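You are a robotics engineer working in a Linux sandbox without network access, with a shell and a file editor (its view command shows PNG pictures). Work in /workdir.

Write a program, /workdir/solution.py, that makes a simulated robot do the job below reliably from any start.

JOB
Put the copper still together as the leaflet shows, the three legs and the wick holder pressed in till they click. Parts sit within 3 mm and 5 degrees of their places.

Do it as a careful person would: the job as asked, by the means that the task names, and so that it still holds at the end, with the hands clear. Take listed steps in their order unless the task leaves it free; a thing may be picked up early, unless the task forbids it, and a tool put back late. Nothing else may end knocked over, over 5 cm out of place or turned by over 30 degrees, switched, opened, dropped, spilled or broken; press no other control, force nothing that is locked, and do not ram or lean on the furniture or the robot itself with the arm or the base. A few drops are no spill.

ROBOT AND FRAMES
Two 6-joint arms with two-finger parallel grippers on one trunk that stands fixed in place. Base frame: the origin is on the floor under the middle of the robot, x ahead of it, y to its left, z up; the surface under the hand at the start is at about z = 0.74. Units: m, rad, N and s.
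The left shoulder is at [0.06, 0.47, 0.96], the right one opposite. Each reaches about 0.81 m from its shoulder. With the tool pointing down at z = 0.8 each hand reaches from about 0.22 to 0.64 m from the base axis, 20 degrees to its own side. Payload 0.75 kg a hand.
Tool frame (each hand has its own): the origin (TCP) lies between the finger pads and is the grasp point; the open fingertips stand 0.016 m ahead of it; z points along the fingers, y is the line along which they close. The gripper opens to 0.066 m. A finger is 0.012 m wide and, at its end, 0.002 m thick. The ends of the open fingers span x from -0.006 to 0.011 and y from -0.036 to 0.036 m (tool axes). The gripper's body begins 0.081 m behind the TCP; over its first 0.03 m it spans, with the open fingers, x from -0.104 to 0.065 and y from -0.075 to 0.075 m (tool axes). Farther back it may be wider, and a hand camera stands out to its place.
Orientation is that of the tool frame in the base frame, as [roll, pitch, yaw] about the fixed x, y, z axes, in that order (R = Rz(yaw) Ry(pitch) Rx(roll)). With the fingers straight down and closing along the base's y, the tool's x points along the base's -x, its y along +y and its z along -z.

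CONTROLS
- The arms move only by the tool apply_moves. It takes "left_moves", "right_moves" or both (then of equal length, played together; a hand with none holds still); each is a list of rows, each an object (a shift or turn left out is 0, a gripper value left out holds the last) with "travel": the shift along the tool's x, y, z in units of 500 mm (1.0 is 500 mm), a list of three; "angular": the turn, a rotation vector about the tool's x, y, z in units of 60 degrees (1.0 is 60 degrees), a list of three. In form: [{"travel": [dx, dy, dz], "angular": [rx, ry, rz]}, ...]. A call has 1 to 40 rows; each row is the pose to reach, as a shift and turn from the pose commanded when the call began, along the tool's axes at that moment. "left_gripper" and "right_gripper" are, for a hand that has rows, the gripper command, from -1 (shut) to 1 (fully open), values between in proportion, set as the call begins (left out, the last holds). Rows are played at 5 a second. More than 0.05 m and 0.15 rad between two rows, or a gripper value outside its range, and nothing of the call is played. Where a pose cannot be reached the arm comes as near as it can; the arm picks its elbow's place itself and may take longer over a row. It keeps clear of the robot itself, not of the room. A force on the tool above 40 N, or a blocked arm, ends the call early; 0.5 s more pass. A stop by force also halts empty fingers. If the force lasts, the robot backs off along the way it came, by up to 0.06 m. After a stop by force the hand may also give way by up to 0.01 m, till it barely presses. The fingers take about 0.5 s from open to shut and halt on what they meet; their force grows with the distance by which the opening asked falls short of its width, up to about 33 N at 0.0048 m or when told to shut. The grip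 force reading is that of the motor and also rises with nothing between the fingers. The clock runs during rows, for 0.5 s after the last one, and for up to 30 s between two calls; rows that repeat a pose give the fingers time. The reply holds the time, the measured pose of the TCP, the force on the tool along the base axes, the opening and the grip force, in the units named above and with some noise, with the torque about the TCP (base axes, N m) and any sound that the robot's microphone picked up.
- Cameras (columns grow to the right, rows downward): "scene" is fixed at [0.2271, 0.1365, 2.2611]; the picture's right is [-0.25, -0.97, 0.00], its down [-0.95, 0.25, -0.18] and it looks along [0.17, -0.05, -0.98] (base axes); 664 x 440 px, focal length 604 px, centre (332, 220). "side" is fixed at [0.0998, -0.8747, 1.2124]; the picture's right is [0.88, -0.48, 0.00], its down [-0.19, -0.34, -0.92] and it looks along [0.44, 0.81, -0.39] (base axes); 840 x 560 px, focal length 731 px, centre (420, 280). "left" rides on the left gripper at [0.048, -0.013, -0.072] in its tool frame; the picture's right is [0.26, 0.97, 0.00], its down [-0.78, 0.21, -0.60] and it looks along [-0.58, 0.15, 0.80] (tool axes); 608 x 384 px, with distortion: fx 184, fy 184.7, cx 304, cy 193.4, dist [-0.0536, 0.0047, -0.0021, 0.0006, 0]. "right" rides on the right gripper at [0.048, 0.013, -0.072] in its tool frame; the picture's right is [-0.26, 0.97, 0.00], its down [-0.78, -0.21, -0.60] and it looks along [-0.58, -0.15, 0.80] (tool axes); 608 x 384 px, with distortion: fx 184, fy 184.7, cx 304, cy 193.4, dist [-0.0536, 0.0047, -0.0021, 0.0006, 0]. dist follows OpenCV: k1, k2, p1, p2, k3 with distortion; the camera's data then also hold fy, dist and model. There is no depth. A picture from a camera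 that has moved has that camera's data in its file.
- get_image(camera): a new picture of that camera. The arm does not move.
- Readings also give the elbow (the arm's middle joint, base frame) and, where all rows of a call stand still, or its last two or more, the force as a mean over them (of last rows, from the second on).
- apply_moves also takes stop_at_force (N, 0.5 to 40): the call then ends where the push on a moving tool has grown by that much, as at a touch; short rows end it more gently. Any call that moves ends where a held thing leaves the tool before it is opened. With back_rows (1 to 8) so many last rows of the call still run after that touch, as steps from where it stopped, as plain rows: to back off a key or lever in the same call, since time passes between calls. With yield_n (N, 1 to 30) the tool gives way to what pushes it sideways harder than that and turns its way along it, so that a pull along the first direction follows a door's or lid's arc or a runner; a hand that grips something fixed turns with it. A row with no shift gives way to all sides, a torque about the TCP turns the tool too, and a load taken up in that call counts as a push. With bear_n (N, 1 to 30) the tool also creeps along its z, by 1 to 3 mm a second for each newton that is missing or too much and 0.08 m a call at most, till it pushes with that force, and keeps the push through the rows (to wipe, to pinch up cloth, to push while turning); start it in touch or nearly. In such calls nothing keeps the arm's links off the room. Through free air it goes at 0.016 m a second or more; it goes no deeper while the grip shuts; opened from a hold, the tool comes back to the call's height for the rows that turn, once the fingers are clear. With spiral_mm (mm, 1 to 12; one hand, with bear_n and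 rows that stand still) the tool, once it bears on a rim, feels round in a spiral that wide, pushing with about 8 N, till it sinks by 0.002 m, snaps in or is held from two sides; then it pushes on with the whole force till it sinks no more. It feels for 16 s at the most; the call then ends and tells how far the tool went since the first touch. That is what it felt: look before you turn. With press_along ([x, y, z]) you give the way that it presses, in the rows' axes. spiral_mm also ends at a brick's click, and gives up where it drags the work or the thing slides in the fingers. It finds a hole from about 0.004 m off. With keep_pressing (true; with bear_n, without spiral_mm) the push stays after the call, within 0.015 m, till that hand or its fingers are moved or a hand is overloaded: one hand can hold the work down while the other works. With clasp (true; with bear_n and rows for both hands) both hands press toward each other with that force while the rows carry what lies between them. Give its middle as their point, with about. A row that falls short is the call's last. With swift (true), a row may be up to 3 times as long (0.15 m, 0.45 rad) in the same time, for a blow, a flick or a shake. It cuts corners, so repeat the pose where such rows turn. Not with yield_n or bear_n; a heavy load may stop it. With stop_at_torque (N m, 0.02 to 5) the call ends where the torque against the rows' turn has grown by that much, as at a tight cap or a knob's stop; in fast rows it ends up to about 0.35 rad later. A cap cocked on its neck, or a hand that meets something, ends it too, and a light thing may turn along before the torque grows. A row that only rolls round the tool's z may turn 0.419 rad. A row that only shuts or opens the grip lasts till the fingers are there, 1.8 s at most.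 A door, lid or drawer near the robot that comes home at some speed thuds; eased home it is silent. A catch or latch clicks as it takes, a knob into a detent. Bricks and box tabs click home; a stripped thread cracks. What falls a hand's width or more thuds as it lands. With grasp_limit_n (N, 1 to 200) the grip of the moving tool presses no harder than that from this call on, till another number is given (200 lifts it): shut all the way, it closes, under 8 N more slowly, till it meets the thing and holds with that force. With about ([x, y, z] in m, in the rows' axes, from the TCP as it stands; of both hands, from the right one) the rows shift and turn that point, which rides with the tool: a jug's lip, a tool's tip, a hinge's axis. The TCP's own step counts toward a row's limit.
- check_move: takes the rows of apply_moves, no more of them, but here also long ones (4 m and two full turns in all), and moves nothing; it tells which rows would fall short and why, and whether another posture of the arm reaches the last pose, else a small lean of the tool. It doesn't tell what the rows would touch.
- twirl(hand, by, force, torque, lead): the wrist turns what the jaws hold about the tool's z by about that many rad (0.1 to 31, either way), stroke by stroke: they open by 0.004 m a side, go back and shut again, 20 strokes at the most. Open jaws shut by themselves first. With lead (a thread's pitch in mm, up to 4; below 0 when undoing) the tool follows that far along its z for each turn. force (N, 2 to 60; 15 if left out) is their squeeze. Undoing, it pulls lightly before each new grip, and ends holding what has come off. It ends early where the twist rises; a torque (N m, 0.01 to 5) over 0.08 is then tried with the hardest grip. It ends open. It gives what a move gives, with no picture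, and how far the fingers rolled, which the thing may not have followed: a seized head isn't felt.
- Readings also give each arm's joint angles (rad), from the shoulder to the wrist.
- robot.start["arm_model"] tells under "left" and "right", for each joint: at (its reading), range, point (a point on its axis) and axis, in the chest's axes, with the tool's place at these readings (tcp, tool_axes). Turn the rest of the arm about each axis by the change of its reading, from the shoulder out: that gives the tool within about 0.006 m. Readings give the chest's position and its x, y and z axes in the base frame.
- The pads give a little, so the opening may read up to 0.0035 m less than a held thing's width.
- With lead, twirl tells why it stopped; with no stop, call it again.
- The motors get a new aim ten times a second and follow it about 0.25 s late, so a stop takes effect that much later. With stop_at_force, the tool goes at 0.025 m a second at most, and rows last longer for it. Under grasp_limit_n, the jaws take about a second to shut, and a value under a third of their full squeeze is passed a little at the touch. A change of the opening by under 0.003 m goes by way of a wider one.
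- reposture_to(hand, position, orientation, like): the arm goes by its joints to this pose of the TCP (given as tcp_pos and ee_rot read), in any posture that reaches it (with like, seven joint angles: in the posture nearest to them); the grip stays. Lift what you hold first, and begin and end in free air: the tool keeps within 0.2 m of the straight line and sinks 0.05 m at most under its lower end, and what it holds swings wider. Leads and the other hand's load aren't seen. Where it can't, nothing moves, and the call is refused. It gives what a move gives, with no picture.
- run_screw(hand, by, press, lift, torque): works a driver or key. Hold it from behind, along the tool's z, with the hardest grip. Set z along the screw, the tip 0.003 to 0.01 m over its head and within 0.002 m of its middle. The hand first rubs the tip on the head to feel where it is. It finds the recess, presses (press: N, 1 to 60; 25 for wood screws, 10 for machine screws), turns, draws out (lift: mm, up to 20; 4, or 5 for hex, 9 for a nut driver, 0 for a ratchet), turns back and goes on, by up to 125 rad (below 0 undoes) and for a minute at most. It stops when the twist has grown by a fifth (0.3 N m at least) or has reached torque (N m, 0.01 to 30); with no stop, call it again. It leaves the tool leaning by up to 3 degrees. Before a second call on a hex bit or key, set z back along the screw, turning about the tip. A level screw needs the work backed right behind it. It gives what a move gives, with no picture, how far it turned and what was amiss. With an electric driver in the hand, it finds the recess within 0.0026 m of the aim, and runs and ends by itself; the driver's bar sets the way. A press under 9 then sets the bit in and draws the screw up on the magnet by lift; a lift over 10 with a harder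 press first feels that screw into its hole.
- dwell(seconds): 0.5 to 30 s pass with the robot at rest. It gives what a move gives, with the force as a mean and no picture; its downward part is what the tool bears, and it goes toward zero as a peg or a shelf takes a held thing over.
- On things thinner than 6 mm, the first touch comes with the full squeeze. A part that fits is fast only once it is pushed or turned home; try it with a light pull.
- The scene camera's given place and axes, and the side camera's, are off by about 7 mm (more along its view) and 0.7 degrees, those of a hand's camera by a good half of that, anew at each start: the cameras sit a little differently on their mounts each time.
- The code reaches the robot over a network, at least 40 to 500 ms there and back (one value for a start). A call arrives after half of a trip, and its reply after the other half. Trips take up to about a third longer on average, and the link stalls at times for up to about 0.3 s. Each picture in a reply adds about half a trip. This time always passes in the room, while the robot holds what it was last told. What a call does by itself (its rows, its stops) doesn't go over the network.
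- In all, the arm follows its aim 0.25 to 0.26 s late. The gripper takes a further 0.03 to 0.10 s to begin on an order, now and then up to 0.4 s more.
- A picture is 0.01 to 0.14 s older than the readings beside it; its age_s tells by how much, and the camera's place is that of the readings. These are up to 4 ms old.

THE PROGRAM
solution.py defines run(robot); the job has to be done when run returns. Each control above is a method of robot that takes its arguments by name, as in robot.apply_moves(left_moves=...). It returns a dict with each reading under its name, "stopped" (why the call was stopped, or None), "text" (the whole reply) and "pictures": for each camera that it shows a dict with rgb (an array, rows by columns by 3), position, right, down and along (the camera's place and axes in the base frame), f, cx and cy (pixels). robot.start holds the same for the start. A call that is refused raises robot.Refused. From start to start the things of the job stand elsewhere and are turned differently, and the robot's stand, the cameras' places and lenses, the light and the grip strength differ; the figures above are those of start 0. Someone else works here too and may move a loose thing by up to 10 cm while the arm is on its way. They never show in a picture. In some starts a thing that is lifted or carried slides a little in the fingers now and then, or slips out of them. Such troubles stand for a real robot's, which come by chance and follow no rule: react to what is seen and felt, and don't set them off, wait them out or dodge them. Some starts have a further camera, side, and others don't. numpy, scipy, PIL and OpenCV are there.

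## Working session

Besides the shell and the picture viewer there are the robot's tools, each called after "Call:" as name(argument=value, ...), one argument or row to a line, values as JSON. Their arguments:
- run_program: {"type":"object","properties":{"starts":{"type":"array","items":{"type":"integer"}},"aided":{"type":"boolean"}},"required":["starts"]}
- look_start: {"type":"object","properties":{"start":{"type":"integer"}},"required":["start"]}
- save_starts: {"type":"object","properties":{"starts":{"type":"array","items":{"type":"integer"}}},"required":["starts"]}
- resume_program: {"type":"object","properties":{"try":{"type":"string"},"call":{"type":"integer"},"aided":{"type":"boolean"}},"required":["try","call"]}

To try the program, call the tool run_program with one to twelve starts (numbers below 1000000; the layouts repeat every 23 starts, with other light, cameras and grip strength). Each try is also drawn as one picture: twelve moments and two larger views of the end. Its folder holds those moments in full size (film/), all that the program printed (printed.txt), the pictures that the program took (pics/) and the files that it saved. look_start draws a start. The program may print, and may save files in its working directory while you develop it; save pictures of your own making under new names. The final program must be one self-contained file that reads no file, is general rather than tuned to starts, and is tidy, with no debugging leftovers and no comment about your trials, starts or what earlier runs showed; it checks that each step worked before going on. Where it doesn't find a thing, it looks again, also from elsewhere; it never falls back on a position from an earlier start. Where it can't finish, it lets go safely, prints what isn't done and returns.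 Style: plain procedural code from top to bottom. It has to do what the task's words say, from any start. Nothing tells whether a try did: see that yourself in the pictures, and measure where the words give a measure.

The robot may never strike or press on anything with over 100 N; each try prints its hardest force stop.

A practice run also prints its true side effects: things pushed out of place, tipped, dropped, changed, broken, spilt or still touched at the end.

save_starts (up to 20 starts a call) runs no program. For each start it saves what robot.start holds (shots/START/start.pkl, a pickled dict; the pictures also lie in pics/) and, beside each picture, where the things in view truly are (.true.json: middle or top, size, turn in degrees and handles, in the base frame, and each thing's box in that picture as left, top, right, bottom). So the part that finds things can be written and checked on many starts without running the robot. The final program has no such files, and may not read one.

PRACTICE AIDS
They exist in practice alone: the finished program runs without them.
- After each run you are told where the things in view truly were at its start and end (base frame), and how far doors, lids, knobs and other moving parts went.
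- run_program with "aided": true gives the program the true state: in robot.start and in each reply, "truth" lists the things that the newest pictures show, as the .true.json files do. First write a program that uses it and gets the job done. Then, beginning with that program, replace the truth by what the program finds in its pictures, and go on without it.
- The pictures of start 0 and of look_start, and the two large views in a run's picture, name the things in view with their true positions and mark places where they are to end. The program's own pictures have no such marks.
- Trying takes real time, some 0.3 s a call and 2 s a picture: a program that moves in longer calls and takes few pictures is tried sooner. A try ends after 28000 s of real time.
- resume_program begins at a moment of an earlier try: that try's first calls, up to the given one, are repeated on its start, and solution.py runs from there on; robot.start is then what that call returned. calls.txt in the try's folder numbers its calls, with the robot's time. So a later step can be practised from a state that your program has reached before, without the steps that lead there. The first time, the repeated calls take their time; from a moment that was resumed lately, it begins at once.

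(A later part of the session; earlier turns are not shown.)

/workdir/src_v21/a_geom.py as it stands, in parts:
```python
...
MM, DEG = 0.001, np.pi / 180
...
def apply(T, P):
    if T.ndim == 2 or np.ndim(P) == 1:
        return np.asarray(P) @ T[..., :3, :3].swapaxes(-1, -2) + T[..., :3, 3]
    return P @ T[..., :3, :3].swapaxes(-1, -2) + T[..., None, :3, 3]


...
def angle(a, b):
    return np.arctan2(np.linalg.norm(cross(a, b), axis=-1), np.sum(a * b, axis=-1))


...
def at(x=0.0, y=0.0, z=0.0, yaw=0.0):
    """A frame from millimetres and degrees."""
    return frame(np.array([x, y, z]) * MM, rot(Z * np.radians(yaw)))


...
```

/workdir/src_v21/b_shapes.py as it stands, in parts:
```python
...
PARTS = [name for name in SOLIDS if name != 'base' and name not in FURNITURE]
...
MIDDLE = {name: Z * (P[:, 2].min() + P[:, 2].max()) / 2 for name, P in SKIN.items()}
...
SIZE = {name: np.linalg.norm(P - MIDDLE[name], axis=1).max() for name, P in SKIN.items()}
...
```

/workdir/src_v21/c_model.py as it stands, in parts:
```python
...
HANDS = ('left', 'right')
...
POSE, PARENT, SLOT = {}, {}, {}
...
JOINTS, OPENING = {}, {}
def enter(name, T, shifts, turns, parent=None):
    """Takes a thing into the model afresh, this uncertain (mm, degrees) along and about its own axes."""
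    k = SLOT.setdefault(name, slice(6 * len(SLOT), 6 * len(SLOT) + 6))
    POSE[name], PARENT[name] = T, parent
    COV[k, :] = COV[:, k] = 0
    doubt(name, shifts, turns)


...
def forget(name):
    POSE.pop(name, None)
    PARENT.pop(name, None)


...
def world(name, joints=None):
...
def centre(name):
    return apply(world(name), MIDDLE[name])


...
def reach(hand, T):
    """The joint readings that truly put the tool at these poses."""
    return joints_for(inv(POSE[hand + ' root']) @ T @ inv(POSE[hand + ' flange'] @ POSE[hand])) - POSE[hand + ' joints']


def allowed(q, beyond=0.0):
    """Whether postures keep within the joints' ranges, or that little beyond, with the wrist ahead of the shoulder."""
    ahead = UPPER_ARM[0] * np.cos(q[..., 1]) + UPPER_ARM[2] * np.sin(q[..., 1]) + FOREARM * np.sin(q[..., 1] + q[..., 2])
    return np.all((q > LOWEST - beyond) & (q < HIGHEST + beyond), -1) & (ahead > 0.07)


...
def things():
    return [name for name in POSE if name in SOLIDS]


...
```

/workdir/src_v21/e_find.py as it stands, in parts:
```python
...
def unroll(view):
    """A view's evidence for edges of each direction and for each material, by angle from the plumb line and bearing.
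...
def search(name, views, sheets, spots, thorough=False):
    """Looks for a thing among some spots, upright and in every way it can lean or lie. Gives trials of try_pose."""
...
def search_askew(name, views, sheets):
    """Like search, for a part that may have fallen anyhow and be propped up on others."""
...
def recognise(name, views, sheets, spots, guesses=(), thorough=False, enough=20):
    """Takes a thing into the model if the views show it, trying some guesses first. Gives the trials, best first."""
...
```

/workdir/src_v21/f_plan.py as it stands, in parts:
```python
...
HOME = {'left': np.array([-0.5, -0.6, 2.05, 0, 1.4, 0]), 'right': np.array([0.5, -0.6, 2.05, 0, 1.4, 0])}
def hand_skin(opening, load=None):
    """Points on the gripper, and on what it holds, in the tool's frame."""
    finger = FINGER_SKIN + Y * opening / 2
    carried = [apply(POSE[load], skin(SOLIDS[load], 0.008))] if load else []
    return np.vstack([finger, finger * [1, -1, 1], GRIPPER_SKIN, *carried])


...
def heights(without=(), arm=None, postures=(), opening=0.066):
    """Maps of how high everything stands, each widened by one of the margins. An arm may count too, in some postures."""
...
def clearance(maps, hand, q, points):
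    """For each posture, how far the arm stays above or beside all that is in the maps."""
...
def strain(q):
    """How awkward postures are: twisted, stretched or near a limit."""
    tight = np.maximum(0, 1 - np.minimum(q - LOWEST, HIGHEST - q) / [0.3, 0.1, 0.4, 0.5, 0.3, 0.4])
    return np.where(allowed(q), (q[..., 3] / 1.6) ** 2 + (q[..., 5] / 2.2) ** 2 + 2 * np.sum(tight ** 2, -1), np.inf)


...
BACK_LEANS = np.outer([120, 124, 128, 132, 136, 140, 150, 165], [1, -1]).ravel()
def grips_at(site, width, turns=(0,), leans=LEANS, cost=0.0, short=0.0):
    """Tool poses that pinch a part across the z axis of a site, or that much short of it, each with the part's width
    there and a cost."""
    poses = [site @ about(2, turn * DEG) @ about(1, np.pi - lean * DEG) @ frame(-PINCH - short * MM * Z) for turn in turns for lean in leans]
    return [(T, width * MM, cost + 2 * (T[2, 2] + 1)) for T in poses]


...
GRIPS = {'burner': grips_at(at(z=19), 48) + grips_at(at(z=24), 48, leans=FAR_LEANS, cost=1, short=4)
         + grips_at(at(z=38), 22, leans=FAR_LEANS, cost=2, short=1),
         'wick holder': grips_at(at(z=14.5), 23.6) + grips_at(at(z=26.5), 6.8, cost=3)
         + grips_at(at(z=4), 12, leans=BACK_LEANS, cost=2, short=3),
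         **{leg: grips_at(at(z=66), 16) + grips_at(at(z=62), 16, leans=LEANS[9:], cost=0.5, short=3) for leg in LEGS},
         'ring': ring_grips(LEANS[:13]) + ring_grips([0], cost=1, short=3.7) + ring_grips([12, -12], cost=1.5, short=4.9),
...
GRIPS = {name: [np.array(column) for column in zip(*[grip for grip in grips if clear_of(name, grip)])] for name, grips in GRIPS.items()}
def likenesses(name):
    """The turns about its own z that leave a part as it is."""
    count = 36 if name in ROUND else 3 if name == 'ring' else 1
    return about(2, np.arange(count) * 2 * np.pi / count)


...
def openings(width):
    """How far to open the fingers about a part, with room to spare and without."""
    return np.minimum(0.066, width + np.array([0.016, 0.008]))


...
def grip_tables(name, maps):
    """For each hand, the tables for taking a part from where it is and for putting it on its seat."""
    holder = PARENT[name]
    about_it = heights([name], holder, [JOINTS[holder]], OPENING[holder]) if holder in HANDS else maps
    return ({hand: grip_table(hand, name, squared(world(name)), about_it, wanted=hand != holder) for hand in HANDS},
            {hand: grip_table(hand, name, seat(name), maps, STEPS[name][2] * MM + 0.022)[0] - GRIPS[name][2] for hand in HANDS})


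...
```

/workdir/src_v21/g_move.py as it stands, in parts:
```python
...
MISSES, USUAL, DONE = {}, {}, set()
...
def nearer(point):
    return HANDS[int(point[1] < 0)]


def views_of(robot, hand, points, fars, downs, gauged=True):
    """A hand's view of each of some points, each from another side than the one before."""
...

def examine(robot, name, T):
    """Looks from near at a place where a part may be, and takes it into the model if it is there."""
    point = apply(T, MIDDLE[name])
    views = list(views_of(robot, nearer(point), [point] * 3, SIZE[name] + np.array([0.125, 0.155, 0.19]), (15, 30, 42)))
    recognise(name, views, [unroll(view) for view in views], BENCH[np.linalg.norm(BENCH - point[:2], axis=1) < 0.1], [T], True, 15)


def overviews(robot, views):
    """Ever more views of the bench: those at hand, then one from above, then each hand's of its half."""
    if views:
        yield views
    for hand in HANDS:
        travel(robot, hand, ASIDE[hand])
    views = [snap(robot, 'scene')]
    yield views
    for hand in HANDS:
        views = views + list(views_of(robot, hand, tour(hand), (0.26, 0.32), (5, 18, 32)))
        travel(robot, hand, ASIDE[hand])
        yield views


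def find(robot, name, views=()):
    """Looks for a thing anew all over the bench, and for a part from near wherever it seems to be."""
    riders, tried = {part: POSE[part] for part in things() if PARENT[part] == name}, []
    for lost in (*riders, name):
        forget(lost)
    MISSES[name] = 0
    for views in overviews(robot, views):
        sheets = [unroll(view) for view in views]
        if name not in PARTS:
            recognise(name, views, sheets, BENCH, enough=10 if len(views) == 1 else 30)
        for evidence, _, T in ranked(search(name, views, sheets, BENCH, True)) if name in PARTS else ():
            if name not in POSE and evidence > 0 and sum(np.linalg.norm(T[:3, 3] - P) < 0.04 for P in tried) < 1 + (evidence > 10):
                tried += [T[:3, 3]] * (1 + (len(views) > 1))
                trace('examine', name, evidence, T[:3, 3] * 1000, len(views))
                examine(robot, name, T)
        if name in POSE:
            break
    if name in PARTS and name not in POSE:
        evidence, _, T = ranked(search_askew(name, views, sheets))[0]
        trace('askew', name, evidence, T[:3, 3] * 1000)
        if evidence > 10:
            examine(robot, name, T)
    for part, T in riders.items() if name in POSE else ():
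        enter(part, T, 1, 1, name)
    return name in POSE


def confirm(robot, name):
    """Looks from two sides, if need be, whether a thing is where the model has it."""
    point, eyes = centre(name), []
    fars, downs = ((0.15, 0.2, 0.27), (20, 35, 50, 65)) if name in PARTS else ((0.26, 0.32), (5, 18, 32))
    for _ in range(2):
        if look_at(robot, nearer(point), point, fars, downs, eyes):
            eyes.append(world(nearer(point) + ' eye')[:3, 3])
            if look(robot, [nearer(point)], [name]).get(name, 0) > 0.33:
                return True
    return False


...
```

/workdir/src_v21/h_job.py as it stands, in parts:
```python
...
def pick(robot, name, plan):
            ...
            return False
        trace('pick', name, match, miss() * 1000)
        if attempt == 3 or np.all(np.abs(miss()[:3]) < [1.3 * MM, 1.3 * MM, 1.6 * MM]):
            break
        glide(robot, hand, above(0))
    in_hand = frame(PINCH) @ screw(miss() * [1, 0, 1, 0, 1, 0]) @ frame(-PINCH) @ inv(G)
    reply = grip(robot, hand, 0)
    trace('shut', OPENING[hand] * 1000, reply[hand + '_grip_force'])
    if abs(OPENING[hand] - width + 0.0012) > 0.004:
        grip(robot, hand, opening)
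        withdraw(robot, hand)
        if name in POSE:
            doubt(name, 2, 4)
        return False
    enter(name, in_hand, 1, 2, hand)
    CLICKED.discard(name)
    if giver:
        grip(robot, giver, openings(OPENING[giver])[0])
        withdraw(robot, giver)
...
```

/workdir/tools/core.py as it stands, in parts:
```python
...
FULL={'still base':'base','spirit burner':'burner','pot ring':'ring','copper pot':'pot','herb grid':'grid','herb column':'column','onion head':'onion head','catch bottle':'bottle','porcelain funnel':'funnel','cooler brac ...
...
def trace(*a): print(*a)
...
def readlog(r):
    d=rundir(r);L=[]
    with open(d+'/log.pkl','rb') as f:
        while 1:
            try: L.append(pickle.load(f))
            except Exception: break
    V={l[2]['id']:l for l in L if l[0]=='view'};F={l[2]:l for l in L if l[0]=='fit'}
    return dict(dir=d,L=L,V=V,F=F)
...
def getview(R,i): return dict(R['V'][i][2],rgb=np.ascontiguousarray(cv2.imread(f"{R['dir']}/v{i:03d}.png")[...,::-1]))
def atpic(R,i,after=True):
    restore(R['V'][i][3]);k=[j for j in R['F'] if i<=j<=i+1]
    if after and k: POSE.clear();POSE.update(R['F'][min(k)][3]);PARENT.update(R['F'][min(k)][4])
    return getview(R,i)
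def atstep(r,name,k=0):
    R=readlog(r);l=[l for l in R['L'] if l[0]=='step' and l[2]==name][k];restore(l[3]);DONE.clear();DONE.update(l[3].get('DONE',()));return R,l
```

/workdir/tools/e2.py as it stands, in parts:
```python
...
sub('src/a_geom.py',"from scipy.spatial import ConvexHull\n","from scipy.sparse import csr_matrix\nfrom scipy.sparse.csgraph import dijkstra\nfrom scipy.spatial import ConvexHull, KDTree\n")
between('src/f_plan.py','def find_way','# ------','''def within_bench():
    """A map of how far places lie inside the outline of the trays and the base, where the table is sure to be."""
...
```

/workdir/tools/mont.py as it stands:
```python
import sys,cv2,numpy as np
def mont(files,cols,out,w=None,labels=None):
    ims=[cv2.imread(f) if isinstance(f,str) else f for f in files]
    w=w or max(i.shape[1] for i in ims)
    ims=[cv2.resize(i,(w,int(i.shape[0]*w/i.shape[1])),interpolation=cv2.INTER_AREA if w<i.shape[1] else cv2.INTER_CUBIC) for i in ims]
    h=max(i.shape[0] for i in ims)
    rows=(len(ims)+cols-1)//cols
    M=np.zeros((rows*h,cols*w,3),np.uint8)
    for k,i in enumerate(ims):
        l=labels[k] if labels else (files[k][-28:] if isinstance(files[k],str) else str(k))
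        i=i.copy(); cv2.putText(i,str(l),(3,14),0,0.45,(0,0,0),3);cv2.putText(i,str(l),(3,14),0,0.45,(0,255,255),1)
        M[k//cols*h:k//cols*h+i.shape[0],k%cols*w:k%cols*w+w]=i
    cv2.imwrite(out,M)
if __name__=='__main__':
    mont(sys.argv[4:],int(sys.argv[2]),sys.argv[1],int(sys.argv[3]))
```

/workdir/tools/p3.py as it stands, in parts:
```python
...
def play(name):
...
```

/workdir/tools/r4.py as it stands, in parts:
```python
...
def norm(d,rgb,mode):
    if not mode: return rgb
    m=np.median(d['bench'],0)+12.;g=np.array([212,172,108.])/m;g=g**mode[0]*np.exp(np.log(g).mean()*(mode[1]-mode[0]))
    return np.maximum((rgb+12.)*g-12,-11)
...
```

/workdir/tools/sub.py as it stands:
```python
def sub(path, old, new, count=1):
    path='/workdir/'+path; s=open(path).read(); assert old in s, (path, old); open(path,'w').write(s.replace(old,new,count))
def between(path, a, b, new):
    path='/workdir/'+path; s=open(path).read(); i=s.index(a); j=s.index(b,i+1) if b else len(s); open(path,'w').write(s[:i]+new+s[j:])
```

View /workdir/v/a.png

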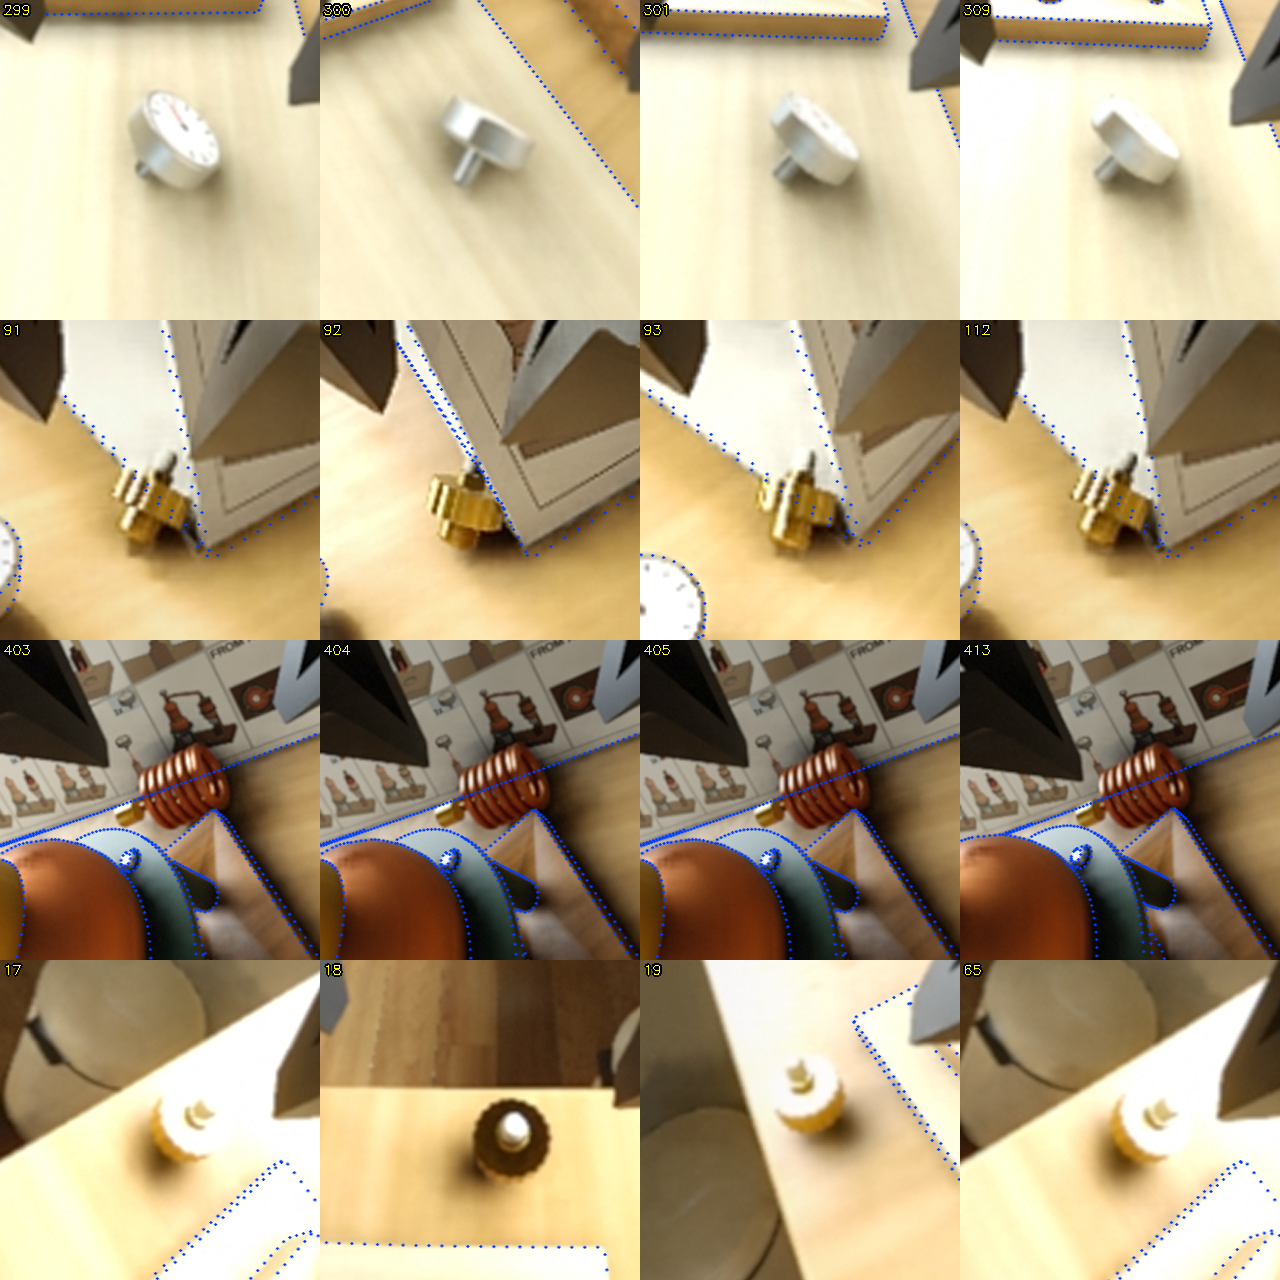

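```bash
cd /workdir; cat > tools/t.py <<'EOF'
import glob,re,collections
C=collections.Counter()
for f in sorted(glob.glob('/workdir/runs/0*/trace.txt')):
    if f.split('/')[3]<'019': continue
    L=open(f).read().split('\n');name=None
    for i,l in enumerate(L):
        m=re.search(r'\] pick ([a-z ]+) ',l)
        if m: name=m.group(1);last=l
        m=re.search(r'\] shut ([-\d.]+)',l)
        if m:
            nxt=[x for x in L[i+1:i+4] if 'REPLY' not in x or 'left the tool' in x]
            ok=nxt and ('lifted' in nxt[0] or 'DROP' in nxt[0] or 'left the tool' in nxt[0])
            C[name,round(float(m.group(1))/3)*3,bool(ok)]+=1
            if not ok: print(f.split('/')[3],last[:110],'|',l[-20:])
for k in sorted(C): print(k,C[k],end='; ')
EOF
python3 tools/t.py
```

```text
019_start48 [144 p65 316s] pick second leg 0.76 [ 0.8  0.2 -0.4  1.3  4.4  2.3] | 319s] shut 14.5 21.1
019_start60 [82 p38 297s] pick wick holder 0.35 [-0.5 -0.9  1.1  5.4 -0.2  0.8] |  302s] shut 6.9 33.0
019_start60 [161 p74 470s] pick second leg 0.73 [-0.6 -0.9  0.6  4.4 -2.4  4.3] | 474s] shut 14.4 33.1
019_start60 [736 p304 1623s] pick thermometer 0.67 [ 0.2  0.4 -0.3 -2.1  3.6 -4. ] | 626s] shut 28.4 32.9
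019_start62 [229 p102 581s] pick second leg 0.7 [-0.2 -0.1  1.4  2.2 -0.2 -1.4] | 584s] shut 14.5 33.5
019_start62 [266 p120 650s] pick second leg 0.44 [-0.  -0.8 -0.  -2.  -0.4  3.4] | 653s] shut 14.6 32.6
019_start65 [130 p58 336s] pick first leg 0.67 [-0.4  0.6  0.8 -1.1  0.1  2. ] | 339s] shut 14.5 33.5
019_start66 [201 p93 386s] pick third leg 0.74 [ 0.9  0.3  0.5  1.  -5.2  4.2] | 388s] shut 14.4 33.2
020_start56 [154 p65 323s] pick first leg 0.72 [-0.3  0.3  0.4  1.7  0.8  1.7] | 326s] shut 14.4 33.0
020_start56 [387 p167 684s] pick onion head 0.64 [ 1.  -0.1  0.5 -2.8  8.3  0.7] | 687s] shut 17.2 33.0
020_start56 [633 p271 1062s] pick thermometer 0.8 [ 1.1 -0.9  0.2  3.9  6.8 -1.9] | 064s] shut 28.5 33.5
020_start69 [177 p78 349s] pick third leg 0.78 [-0.2  0.8  0.2 -4.3  0.3 -1.5] | 351s] shut 14.7 33.1
020_start72 [129 p58 293s] pick first leg 0.76 [-0.6 -0.6 -0.8 -0.4 -0.4  3. ] | 296s] shut 14.7 32.9
020_start72 [175 p82 362s] pick second leg 0.75 [-0.4  0.2  0.3 -4.6  1.6  4.5] | 365s] shut 14.5 33.1
020_start72 [205 p95 410s] pick third leg 0.79 [-1.2  1.1 -1.2 -0.  -4.1 -0.2] | 414s] shut 14.8 33.3
020_start80 [547 p238 888s] pick pipe 0.72 [ 0.2  0.2 -0.9 -3.8 -5.4  1. ] | 890s] shut 10.9 22.9
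020_start84 [148 p64 304s] pick second leg 0.8 [-1.2 -0.2 -0.8  1.  -4.9  7.9] | 306s] shut 14.7 28.6
020_start84 [330 p146 579s] pick grid 0.73 [ 1.2 -1.   0.4  5.8  2.9  1.2] | 581s] shut 12.4 28.7
021_start87 [153 p70 317s] pick second leg 0.68 [ 1.   0.3 -0.9  1.2  3.6  3.2] | 320s] shut 14.4 30.0
021_start87 [421 p185 785s] pick funnel 0.54 [-1.3 -0.4 -0.7  5.6  4.4 -1. ] | 790s] shut 37.1 29.9
021_start87 [665 p274 1239s] pick pipe 0.72 [ 0.1 -0.5 -0.1  3.8 -0.7 -4.4] | 242s] shut 10.9 30.0
021_start88 [155 p69 372s] pick second leg 0.65 [-0.2  0.3 -1.1 -5.8  2.7  1. ] | 376s] shut 14.8 32.9
021_start90 [84 p38 209s] pick wick holder 0.52 [-0.8  1.2 -0.6 -2.7 -2.2 -1.5] | 213s] shut 22.5 31.4
021_start90 [123 p57 272s] pick first leg 0.69 [-0.4  1.2 -0.8 -4.1 -2.   0.6] | 276s] shut 14.4 31.4
021_start90 [151 p69 325s] pick second leg 0.72 [-0.2 -0.3  1.4  1.6  3.4  0.5] | 328s] shut 14.2 31.2
021_start91 [165 p74 291s] pick second leg 0.75 [-0.2  0.6  0.6 -5.  -0.4  2.6] | 294s] shut 14.6 32.6
022_start92 [251 p115 409s] pick pot 0.06 [ 0.3 -0.1 -0.7  0.9  1.2 -0.3] |  412s] shut 0.0 17.2
022_start93 [221 p98 447s] pick third leg 0.74 [ 0.1  0.2  0.6  0.8 -3.2  2.9] | 450s] shut 14.7 32.8
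022_start94 [225 p102 575s] pick second leg 0.64 [-0.4 -0.5 -0.1  5.1 -3.6 -3.8] | 578s] shut 14.6 32.6
022_start94 [301 p138 703s] pick ring 0.77 [-1.2 -0.4  0.8 -5.3 -7.6 -4.2] | 706s] shut 19.9 32.2
022_start95 [180 p76 371s] pick second leg 0.67 [-0.4  0.3  0.2  2.8  3.6  0.9] | 374s] shut 14.3 32.0
022_start95 [213 p92 416s] pick third leg 0.7 [-0.6  0.2 -0.4 -0.3  1.7  2.9] | 419s] shut 14.6 31.4
022_start98 [152 p67 280s] pick second leg 0.74 [-0.7 -1.1  0.8  0.3 -2.   5.4] | 282s] shut 14.7 33.1
022_start99 [112 p47 278s] pick wick holder 0.5 [ -3.7   4.2   0.  167.5 -51.7  48.9] | 281s] shut 10.9 33.0
023_start101 [332 p145 543s] pick grid 0.66 [-1.2  0.   0.   2.  -2.6 -0.3] | 546s] shut 12.6 33.0
023_start102 [164 p69 325s] pick first leg 0.66 [ 0.3  0.9 -1.2 -3.5 -0.8 -3.2] | 328s] shut 14.5 29.7
023_start102 [198 p84 378s] pick second leg 0.67 [ 0.1  0.5 -1.4 -7.9  0.6 -1.3] | 381s] shut 14.6 29.9
023_start102 [381 p163 665s] pick grid 0.63 [-0.1  0.1  0.8 -1.9  4.2  1.3] | 668s] shut 12.7 30.2
023_start104 [111 p45 250s] pick wick holder 0.62 [ 1.1 -0.4 -1.3 -4.9  3.7  3.5] | 252s] shut 22.1 32.6
023_start104 [121 p48 282s] pick wick holder 0.62 [ 0.9 -0.1  1.5  0.8 -7.4  4.1] |  284s] shut 0.0 23.6
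023_start104 [184 p76 448s] pick wick holder 0.49 [  3.   -1.4  -1.9 -85.4 -32.2  25.8] |  450s] shut 0.2 26.2
023_start106 [404 p167 834s] pick second leg 0.74 [ 0.5 -0.   0.4  2.7  0.5 -3.1] | 836s] shut 14.4 32.9
023_start106 [908 p360 1661s] pick cooling pot 0.7 [-0.7 -1.2 -0.3 -4.7 -3.2 -8.7] | 664s] shut 56.9 33.3
('bottle', 18, True) 31; ('bottle', 33, True) 6; ('bracket', 21, True) 27; ('bracket', 30, True) 11; ('burner', 45, True) 13; ('burner', 48, True) 31; ('coil', 18, True) 42; ('column', 57, True) 40; ('cooling pot', 57, False) 1; ('cooling pot', 57, True) 40; ('cooling pot', 60, True) 1; ('first leg', 15, False) 5; ('first leg', 15, True) 42; ('funnel', 9, True) 1; ('funnel', 36, False) 1; ('funnel', 36, True) 37; ('grid', 12, False) 3; ('grid', 12, True) 39; ('onion head', 18, False) 1; ('onion head', 18, True) 42; ('onion head', 51, True) 1; ('pipe', 12, False) 2; ('pipe', 12, True) 26; ('pot', 0, False) 1; ('pot', 54, True) 2; ('pot', 57, True) 38; ('ring', 21, False) 1; ('ring', 21, True) 39; ('second leg', 15, False) 15; ('second leg', 15, True) 25; ('thermometer', 27, False) 1; ('thermometer', 27, True) 11; ('thermometer', 30, False) 1; ('thermometer', 30, True) 15; ('third leg', 15, False) 5; ('third leg', 15, True) 32; ('wick holder', 0, False) 2; ('wick holder', 6, False) 1; ('wick holder', 6, True) 4; ('wick holder', 12, False) 1; ('wick holder', 21, False) 1; ('wick holder', 21, True) 20; ('wick holder', 24, False) 1; ('wick holder', 24, True) 20; 
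```

```bash
cd /workdir; for d in runs/*_start{1,7,12,24,70,93,53,99,81}; do [ -f $d/trace.txt ] && { echo == $d; grep -E "plan wick|STEP first|shut|pick wick" $d/trace.txt | awk '/plan wick/{f=1} /STEP first/{exit} f' | cut -c1-120 | head -30; }; done
```

```text
== runs/016_start1
[98 p47 277s] plan wick holder left -inf False
[98 p47 277s] plan wick holder left -inf False
[98 p47 277s] plan wick holder left -inf False
== runs/017_start1
== runs/018_start1
[77 p35 208s] plan wick holder left -15.29 [ 67.4 -38.9  62.7  35.8  -7.6  74.4]
[80 p36 245s] pick wick holder 0.53 [ -0.5   1.9  46.9 -12.4  -2.6   1.2]
[82 p37 248s] pick wick holder 0.55 [ 0.1  0.9 22.7  6.9  2.5 -1. ]
[84 p38 250s] pick wick holder 0.59 [-0.5 -0.2 -1.3  2.5  2.1 -4.4]
[86 p38 253s] shut 22.7 21.0
[101 p41 286s] plan wick holder right -4.19 False
[105 p42 301s] pick wick holder 0.49 [-23.7   6.   32.1 -21.8  -4.5 -11.6]
[107 p43 303s] pick wick holder 0.49 [-11.8  -1.3  20.3  -8.9   4.5   4.5]
[109 p44 305s] pick wick holder 0.52 [ 0.5 -0.1 -0.4 -4.4  9.1  0.5]
[111 p44 308s] shut 22.4 21.2
== runs/017_start7
== runs/016_start12
== runs/017_start12
== runs/018_start12
[66 p31 198s] plan wick holder left -68.18 [  0.   76.6 -64.3  32.9   2.   76. ]
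[69 p32 237s] pick wick holder 0.52 [-12.   -0.6  49.8  17.4  63.9  -2.9]
[71 p33 240s] pick wick holder 0.54 [-4.7 -1.  21.5 -0.7 23.8  0.5]
[73 p34 243s] pick wick holder 0.54 [-0.8 -0.9  0.5  4.2  3.  -3.1]
[75 p34 246s] shut 22.3 24.8
[87 p37 272s] plan wick holder left -15.72 [-86.6 -50.    0.   37.2  13.9  75.2]
[90 p38 306s] pick wick holder 0.48 [ 9.1 -1.6 50.8  3.2 -3.2  0.5]
[92 p39 310s] pick wick holder 0.47 [ 3.8  0.6 24.   3.1 -1.8 -1.2]
[94 p40 312s] pick wick holder 0.47 [-0.7  1.   0.  -4.  -5.7 -4. ]
[96 p40 316s] shut 22.7 24.5
[109 p43 344s] plan wick holder left -5.93 False
[113 p44 363s] pick wick holder 0.44 [-35.2  -0.3  39.9   2.2   5.1   5.7]
[115 p45 366s] pick wick holder 0.49 [-16.3   0.1  16.6  -1.4   4.5   0.3]
[117 p46 368s] pick wick holder 0.52 [ 0.9  0.3  0.   0.2 -1.2 -0.2]
[119 p46 372s] shut 22.9 24.9
== runs/020_start70
[195 p92 483s] plan wick holder left -16.25 [ 67.4 -38.9  62.7  44.2  -7.6  74.4]
[198 p93 518s] pick wick holder 0.48 [-0.1 -0.6 49.2 -0.7 -9.8  8.3]
[200 p94 521s] pick wick holder 0.49 [ 0.   0.1 18.9  6.5  0.9 -2.8]
[202 p95 524s] pick wick holder 0.56 [-0.5  0.1  0.4  1.9  6.6  0.5]
[204 p95 526s] shut 22.7 31.2
[221 p100 554s] plan wick holder right -4.05 False
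[225 p101 571s] pick wick holder 0.5 [-10.3   3.5  35.3 -26.3  -5.1  -4.8]
[227 p102 573s] pick wick holder 0.51 [-9.3 -1.4 24.4 -0.6  2.2  1.6]
[229 p103 575s] pick wick holder 0.51 [-1.2 -0.  -1.4 -5.5 -1.8  3.8]
[231 p103 578s] shut 22.2 31.2
== runs/022_start93
[71 p34 173s] plan wick holder left -14.96 [ 67.4 -38.9  62.7  44.9  -6.6  74.4]
[74 p35 209s] pick wick holder 0.6 [ 2.2  1.9 48.1 -8.8 10.   3.8]
[76 p36 212s] pick wick holder 0.56 [ 1.   1.7 23.8  5.6 15.5 -7.9]
[78 p37 214s] pick wick holder 0.59 [ 1.2  0.8 -0.3  1.5 12.8  3.5]
[80 p37 217s] shut 22.7 32.9
[103 p44 267s] plan wick holder right -4.06 False
[106 p45 274s] pick wick holder 0.47 [-7.5  1.8 48.1 -7.6  7.1  0.4]
[108 p46 277s] pick wick holder 0.41 [-3.3  2.  23.  -4.8  1.5  3.5]
[110 p47 279s] pick wick holder 0.49 [  0.6   2.1  -2.7 -15.8  -1.    2.1]
[112 p48 281s] pick wick holder 0.45 [ 0.3 -1.2  1.6  5.5  1.8  4.4]
[114 p48 284s] shut 22.7 32.7
== runs/019_start53
[71 p31 185s] plan wick holder left -inf False
[82 p35 214s] shut 14.5 30.6
[98 p40 239s] plan wick holder left -70.22 [ 66.3 -38.3 -64.3  31.6  -2.   76. ]
[101 p41 275s] pick wick holder 0.6 [10.7 -0.2 41.9 16.6 -9.8 12.3]
[103 p42 277s] pick wick holder 0.63 [ 6.4 -0.3 20.5 -2.1  0.8 -4.2]
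[105 p43 279s] pick wick holder 0.62 [ 2.4  0.4  3.6 -1.9  4.5 -3.4]
[107 p44 280s] pick wick holder 0.62 [-1.6 -0.5 -1.   1.5 -4.4  1.5]
[109 p45 281s] pick wick holder 0.62 [ 0.3 -0.3  0.6  4.1 -3.6  3.4]
[111 p45 284s] shut 22.6 29.7
[128 p50 314s] plan wick holder left -18.67 [-50.  -86.6   0.   48.6  25.3  76. ]
[131 p51 348s] pick wick holder 0.56 [ 3.6  0.2 48.9 10.9  2.  10. ]
[133 p52 351s] pick wick holder 0.57 [ 1.5 -0.9 22.8  3.3 -4.  -3.7]
[135 p53 353s] pick wick holder 0.53 [ 1.6  0.1  0.5 -1.4  6.4 -0.6]
[137 p54 354s] pick wick holder 0.48 [1.  0.6 0.2 0.7 2.  2.9]
[139 p54 357s] shut 22.2 29.8
[155 p59 384s] plan wick holder left -5.63 False
[158 p60 394s] pick wick holder 0.48 [-32.6  -0.2  38.2   3.9  13.   -2.1]
[160 p61 397s] pick wick holder 0.52 [-16.2   1.1  16.2  -1.8   0.2  -2.3]
[162 p62 398s] pick wick holder 0.53 [ 0.1  0.9 -1.  -2.5 -0.6 -5.4]
[164 p62 401s] shut 22.4 29.7
== runs/022_start99
[73 p32 175s] plan wick holder left -inf False
[86 p37 206s] shut 14.5 33.0
[101 p42 232s] plan wick holder left -67.48 [ 66.3 -38.3 -64.3  30.9  -2.4  76. ]
[104 p43 268s] pick wick holder 0.6 [21.2  1.8 39.1 -9.7  0.8 -6.6]
[106 p44 270s] pick wick holder 0.58 [13.2  0.7 20.   1.   1.3 -4.3]
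[108 p45 272s] pick wick holder 0.59 [ 3.1  2.1  3.4 47.6 36.5  9.9]
[110 p46 275s] pick wick holder 0.58 [  3.7   3.6   2.3 214.  -44.8  62. ]
[112 p47 278s] pick wick holder 0.5 [ -3.7   4.2   0.  167.5 -51.7  48.9]
[114 p47 281s] shut 10.9 33.0
[131 p52 314s] plan wick holder left -19.55 [-50.  -86.6   0.   50.   21.1  76. ]
[134 p53 353s] pick wick holder 0.49 [ 3.1 -1.  50.8  0.2 -7.5 -9.1]
[136 p54 355s] pick wick holder 0.45 [ 0.9 -0.5 21.3 -4.2 -1.9 -6. ]
[138 p55 357s] pick wick holder 0.45 [-0.9 -0.3 -2.5 -0.1 -2.4 -5.3]
[140 p56 359s] pick wick holder 0.46 [ 0.5  0.6 -1.1 -4.7  2.9  2.2]
[142 p56 362s] shut 22.4 33.3
[158 p61 393s] plan wick holder left -6.62 False
[161 p62 400s] pick wick holder 0.42 [-27.9   1.5  42.4  -6.1  20.5   7.9]
[163 p63 403s] pick wick holder 0.38 [-14.1   0.2  17.2  -4.4   9.8  -0.3]
[165 p64 406s] pick wick holder 0.37 [-0.3  0.1 -0.6 -0.6  0.2  0.8]
[167 p64 410s] shut 22.4 33.0
```

```bash
cd /workdir/tools; export OPENBLAS_NUM_THREADS=1; cat > t.py <<'EOF'
from core import *
name='wick holder';P,W,C=GRIPS[name];lean=np.round(np.degrees(np.arctan2(P[:,0,2],-P[:,2,2])))
for r,k in (('023_start104',0),('023_start104',1),('022_start99',0),('022_start99',1),('019_start53',1),('018_start12',0),('023_start104',4)):
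    atstep(r,name,k);maps=heights([name]);first,last=grip_tables(name,maps)
    print(r,k,centre(name),[(h[0],int(W[i]*1000),int(lean[i]),round(float(first[h][0][i]),1)) for h in HANDS for i in np.flatnonzero(np.isfinite(first[h][0]))])
    if r=='023_start104' and k==1:
        G=likenesses(name)@P[:,None];T=world(name)@G
        for i in np.flatnonzero(W>0.02):
            q=reach('left',T[i]);ok=allowed(q)&(T[i,:,2,2]<0.1)
            if ok.any():
                g=clearance(maps,'left',q[ok],hand_skin(openings(W[i])[1]));print(lean[i],ok.sum(),round(g.max()*1000,1),round(float(strain(q[ok])[g.argmax()]),1))
EOF
python3 t.py
```

```text
023_start104 0 [0.64 0.2  0.75] []
023_start104 1 [0.64 0.2  0.75] [('l', 23, 150, -4.7), ('l', 23, -150, -5.5), ('l', 23, 165, -5.4), ('l', 23, -165, -6.1), ('l', 12, 165, -2.3)]
120.0 8 -26.6 1.2
-120.0 6 -31.9 2.4
135.0 10 -0.0 0.5
-135.0 8 0.5 1.4
150.0 15 3.0 0.2
-150.0 15 3.5 1.2
165.0 35 2.3 0.4
-165.0 31 1.9 1.1
180.0 33 -0.9 1.2
022_start99 0 [0.66 0.24 0.75] []
022_start99 1 [0.66 0.24 0.75] [('l', 12, 165, -5.4)]
019_start53 1 [0.66 0.25 0.75] [('l', 23, 150, -6.0), ('l', 12, 165, -3.1)]
018_start12 0 [0.65 0.2  0.75] [('l', 23, -150, -7.0), ('l', 12, 165, -5.2)]
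023_start104 4 [0.66 0.21 0.75] [('l', 23, 0, -6.4), ('l', 23, 10, -6.2), ('l', 23, -10, -5.8), ('l', 23, -18, -5.6), ('l', 23, 25, -5.9), ('l', 23, -25, -5.6), ('l', 23, -40, -5.4), ('l', 23, -47, -7.6), ('l', 6, 0, -6.3), ('l', 6, 10, -4.0), ('l', 6, -10, -1.7), ('l', 6, 18, -1.7), ('l', 6, -18, -1.5), ('l', 6, 25, -1.7), ('l', 6, -25, -1.4), ('l', 6, 32, -1.7), ('l', 6, -32, -1.3), ('l', 6, 40, -1.8), ('l', 6, -40, -1.3), ('l', 6, 47, -2.2), ('l', 6, -47, -1.7), ('l', 6, -55, -5.2)]
```

```bash
cd /workdir/tools; export OPENBLAS_NUM_THREADS=1; cat > e1.py <<'EOF'
from sub import *
between('src/g_move.py',"def examine(","def overviews",'''def examine(robot, name, T, earlier):
    """Looks from near at a place where a part may be, and takes it into the model if it is there.
    Faint evidence counts together with that of some earlier views. Gives the best trial."""
    point = apply(T, MIDDLE[name])
    views = list(views_of(robot, nearer(point), [point] * 3, SIZE[name] + np.array([0.125, 0.155, 0.19]), (15, 30, 42)))
    near = BENCH[np.linalg.norm(BENCH - point[:2], axis=1) < 0.1]
    trial = recognise(name, views, [unroll(view) for view in views], near, [T], True, 15)[0]
    if name not in POSE and trial[0] > 0:
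        trial = recognise(name, earlier + views, [], near[:0], [trial[2]], enough=18)[0]
    return trial


''')
between('src/g_move.py',"def find(robot","def confirm",'''def find(robot, name, views=()):
    """Looks for a thing anew all over the bench, and for a part from near wherever it seems to be."""
    riders, tried, trials = {part: POSE[part] for part in things() if PARENT[part] == name}, [], []
    for lost in (*riders, name):
        forget(lost)
    MISSES[name] = 0
    for views in overviews(robot, views):
        sheets = [unroll(view) for view in views]
        if name not in PARTS:
            recognise(name, views, sheets, BENCH, enough=10 if len(views) == 1 else 30)
        for evidence, _, T in ranked(search(name, views, sheets, BENCH, True)) if name in PARTS else ():
            if name not in POSE and evidence > 0 and sum(np.linalg.norm(T[:3, 3] - P) < 0.04 for P in tried) < 1 + (evidence > 10):
                tried += [T[:3, 3]] * (1 + (len(views) > 1))
                trace('examine', name, evidence, T[:3, 3] * 1000, len(views))
                trials.append(examine(robot, name, T, views))
        if name in POSE:
            break
    if name in PARTS and name not in POSE:
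        evidence, _, T = ranked(search_askew(name, views, sheets))[0]
        trace('askew', name, evidence, T[:3, 3] * 1000)
        trials += [examine(robot, name, T, views)] if evidence > 5 else []
        evidence, match, T = ranked(trials)[0]
        if name not in POSE and evidence > 6 and match > 0.33:
            enter(name, T, 2, 3)
    for part, T in riders.items() if name in POSE else ():
        enter(part, T, 1, 1, name)
    return name in POSE


''')
sub('src/f_plan.py',"grips_at(at(z=26.5), 6.8, cost=3)","grips_at(at(z=26.5), 6.8, cost=6)")
sub('src/f_plan.py',"grips_at(at(z=4), 12, leans=BACK_LEANS, cost=2, short=3)","grips_at(at(z=4), 12, leans=BACK_LEANS, cost=9, short=4)")
EOF
python3 e1.py; cat > t.py <<'EOF'
from p3 import *
import core
core.trace=print
for r,name,ids,tour_ in (('023_start101','thermometer',(309,310,311),(295,*range(302,309))),('023_start104','wick holder',(91,92,93),(80,*range(84,91))),('023_start106','coil',(403,404,405),(386,*range(396,403)))):
    R=readlog(r);atpic(R,ids[-1]);forget(name);c=np.array([t for i in ids for t in R['V'][i][4] if FULL.get(t['name'])==name][0]['centre'])
    views=[getview(R,i) for i in ids];earlier=[getview(R,i) for i in tour_];near=BENCH[np.linalg.norm(BENCH - c[:2], axis=1) < 0.1]
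    trial=recognise(name, views, [unroll(view) for view in views], near, [], True, 15)[0]
    if name not in POSE: trial=recognise(name, earlier + views, [], near[:0], [trial[2]], enough=18)[0]
    if name not in POSE: enter(name,trial[2],2,3)
    print(centre(name),c,angle(world(name)[:3,2],Z)/DEG)
    JOINTS.update(HOME);print(play(name))
EOF
python3 t.py
```

```text
recognise thermometer -1 0.33
recognise thermometer -12 0.23
[0.6  0.28 0.76] [0.51 0.3  0.76] 143.7868429942866
plan thermometer left -inf False
['FAIL']
recognise wick holder 5 0.26
recognise wick holder 8 0.28
[0.69 0.23 0.75] [0.69 0.22 0.75] 139.02617058867995
plan wick holder left -inf False
['FAIL']
recognise coil 2 0.45
recognise coil 9 0.42
[ 0.67 -0.06  0.77] [ 0.67 -0.06  0.77] 98.73206391621326
plan coil left -inf False
['FAIL']
```

```bash
cd /workdir/tools; export OPENBLAS_NUM_THREADS=1; cat > e1.py <<'EOF'
from sub import *
sub('src/h_job.py','''    if abs(OPENING[hand] - width + 0.0012) > 0.004:
''','''    if abs(OPENING[hand] - width + 0.0012) > 0.004:
        GRIPS[name][2][GRIPS[name][1] == width] += 3  # other places to pinch it now come first
''')
EOF
python3 e1.py; cd ..; tools/build.sh
```

```text
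2183 solution.py
```

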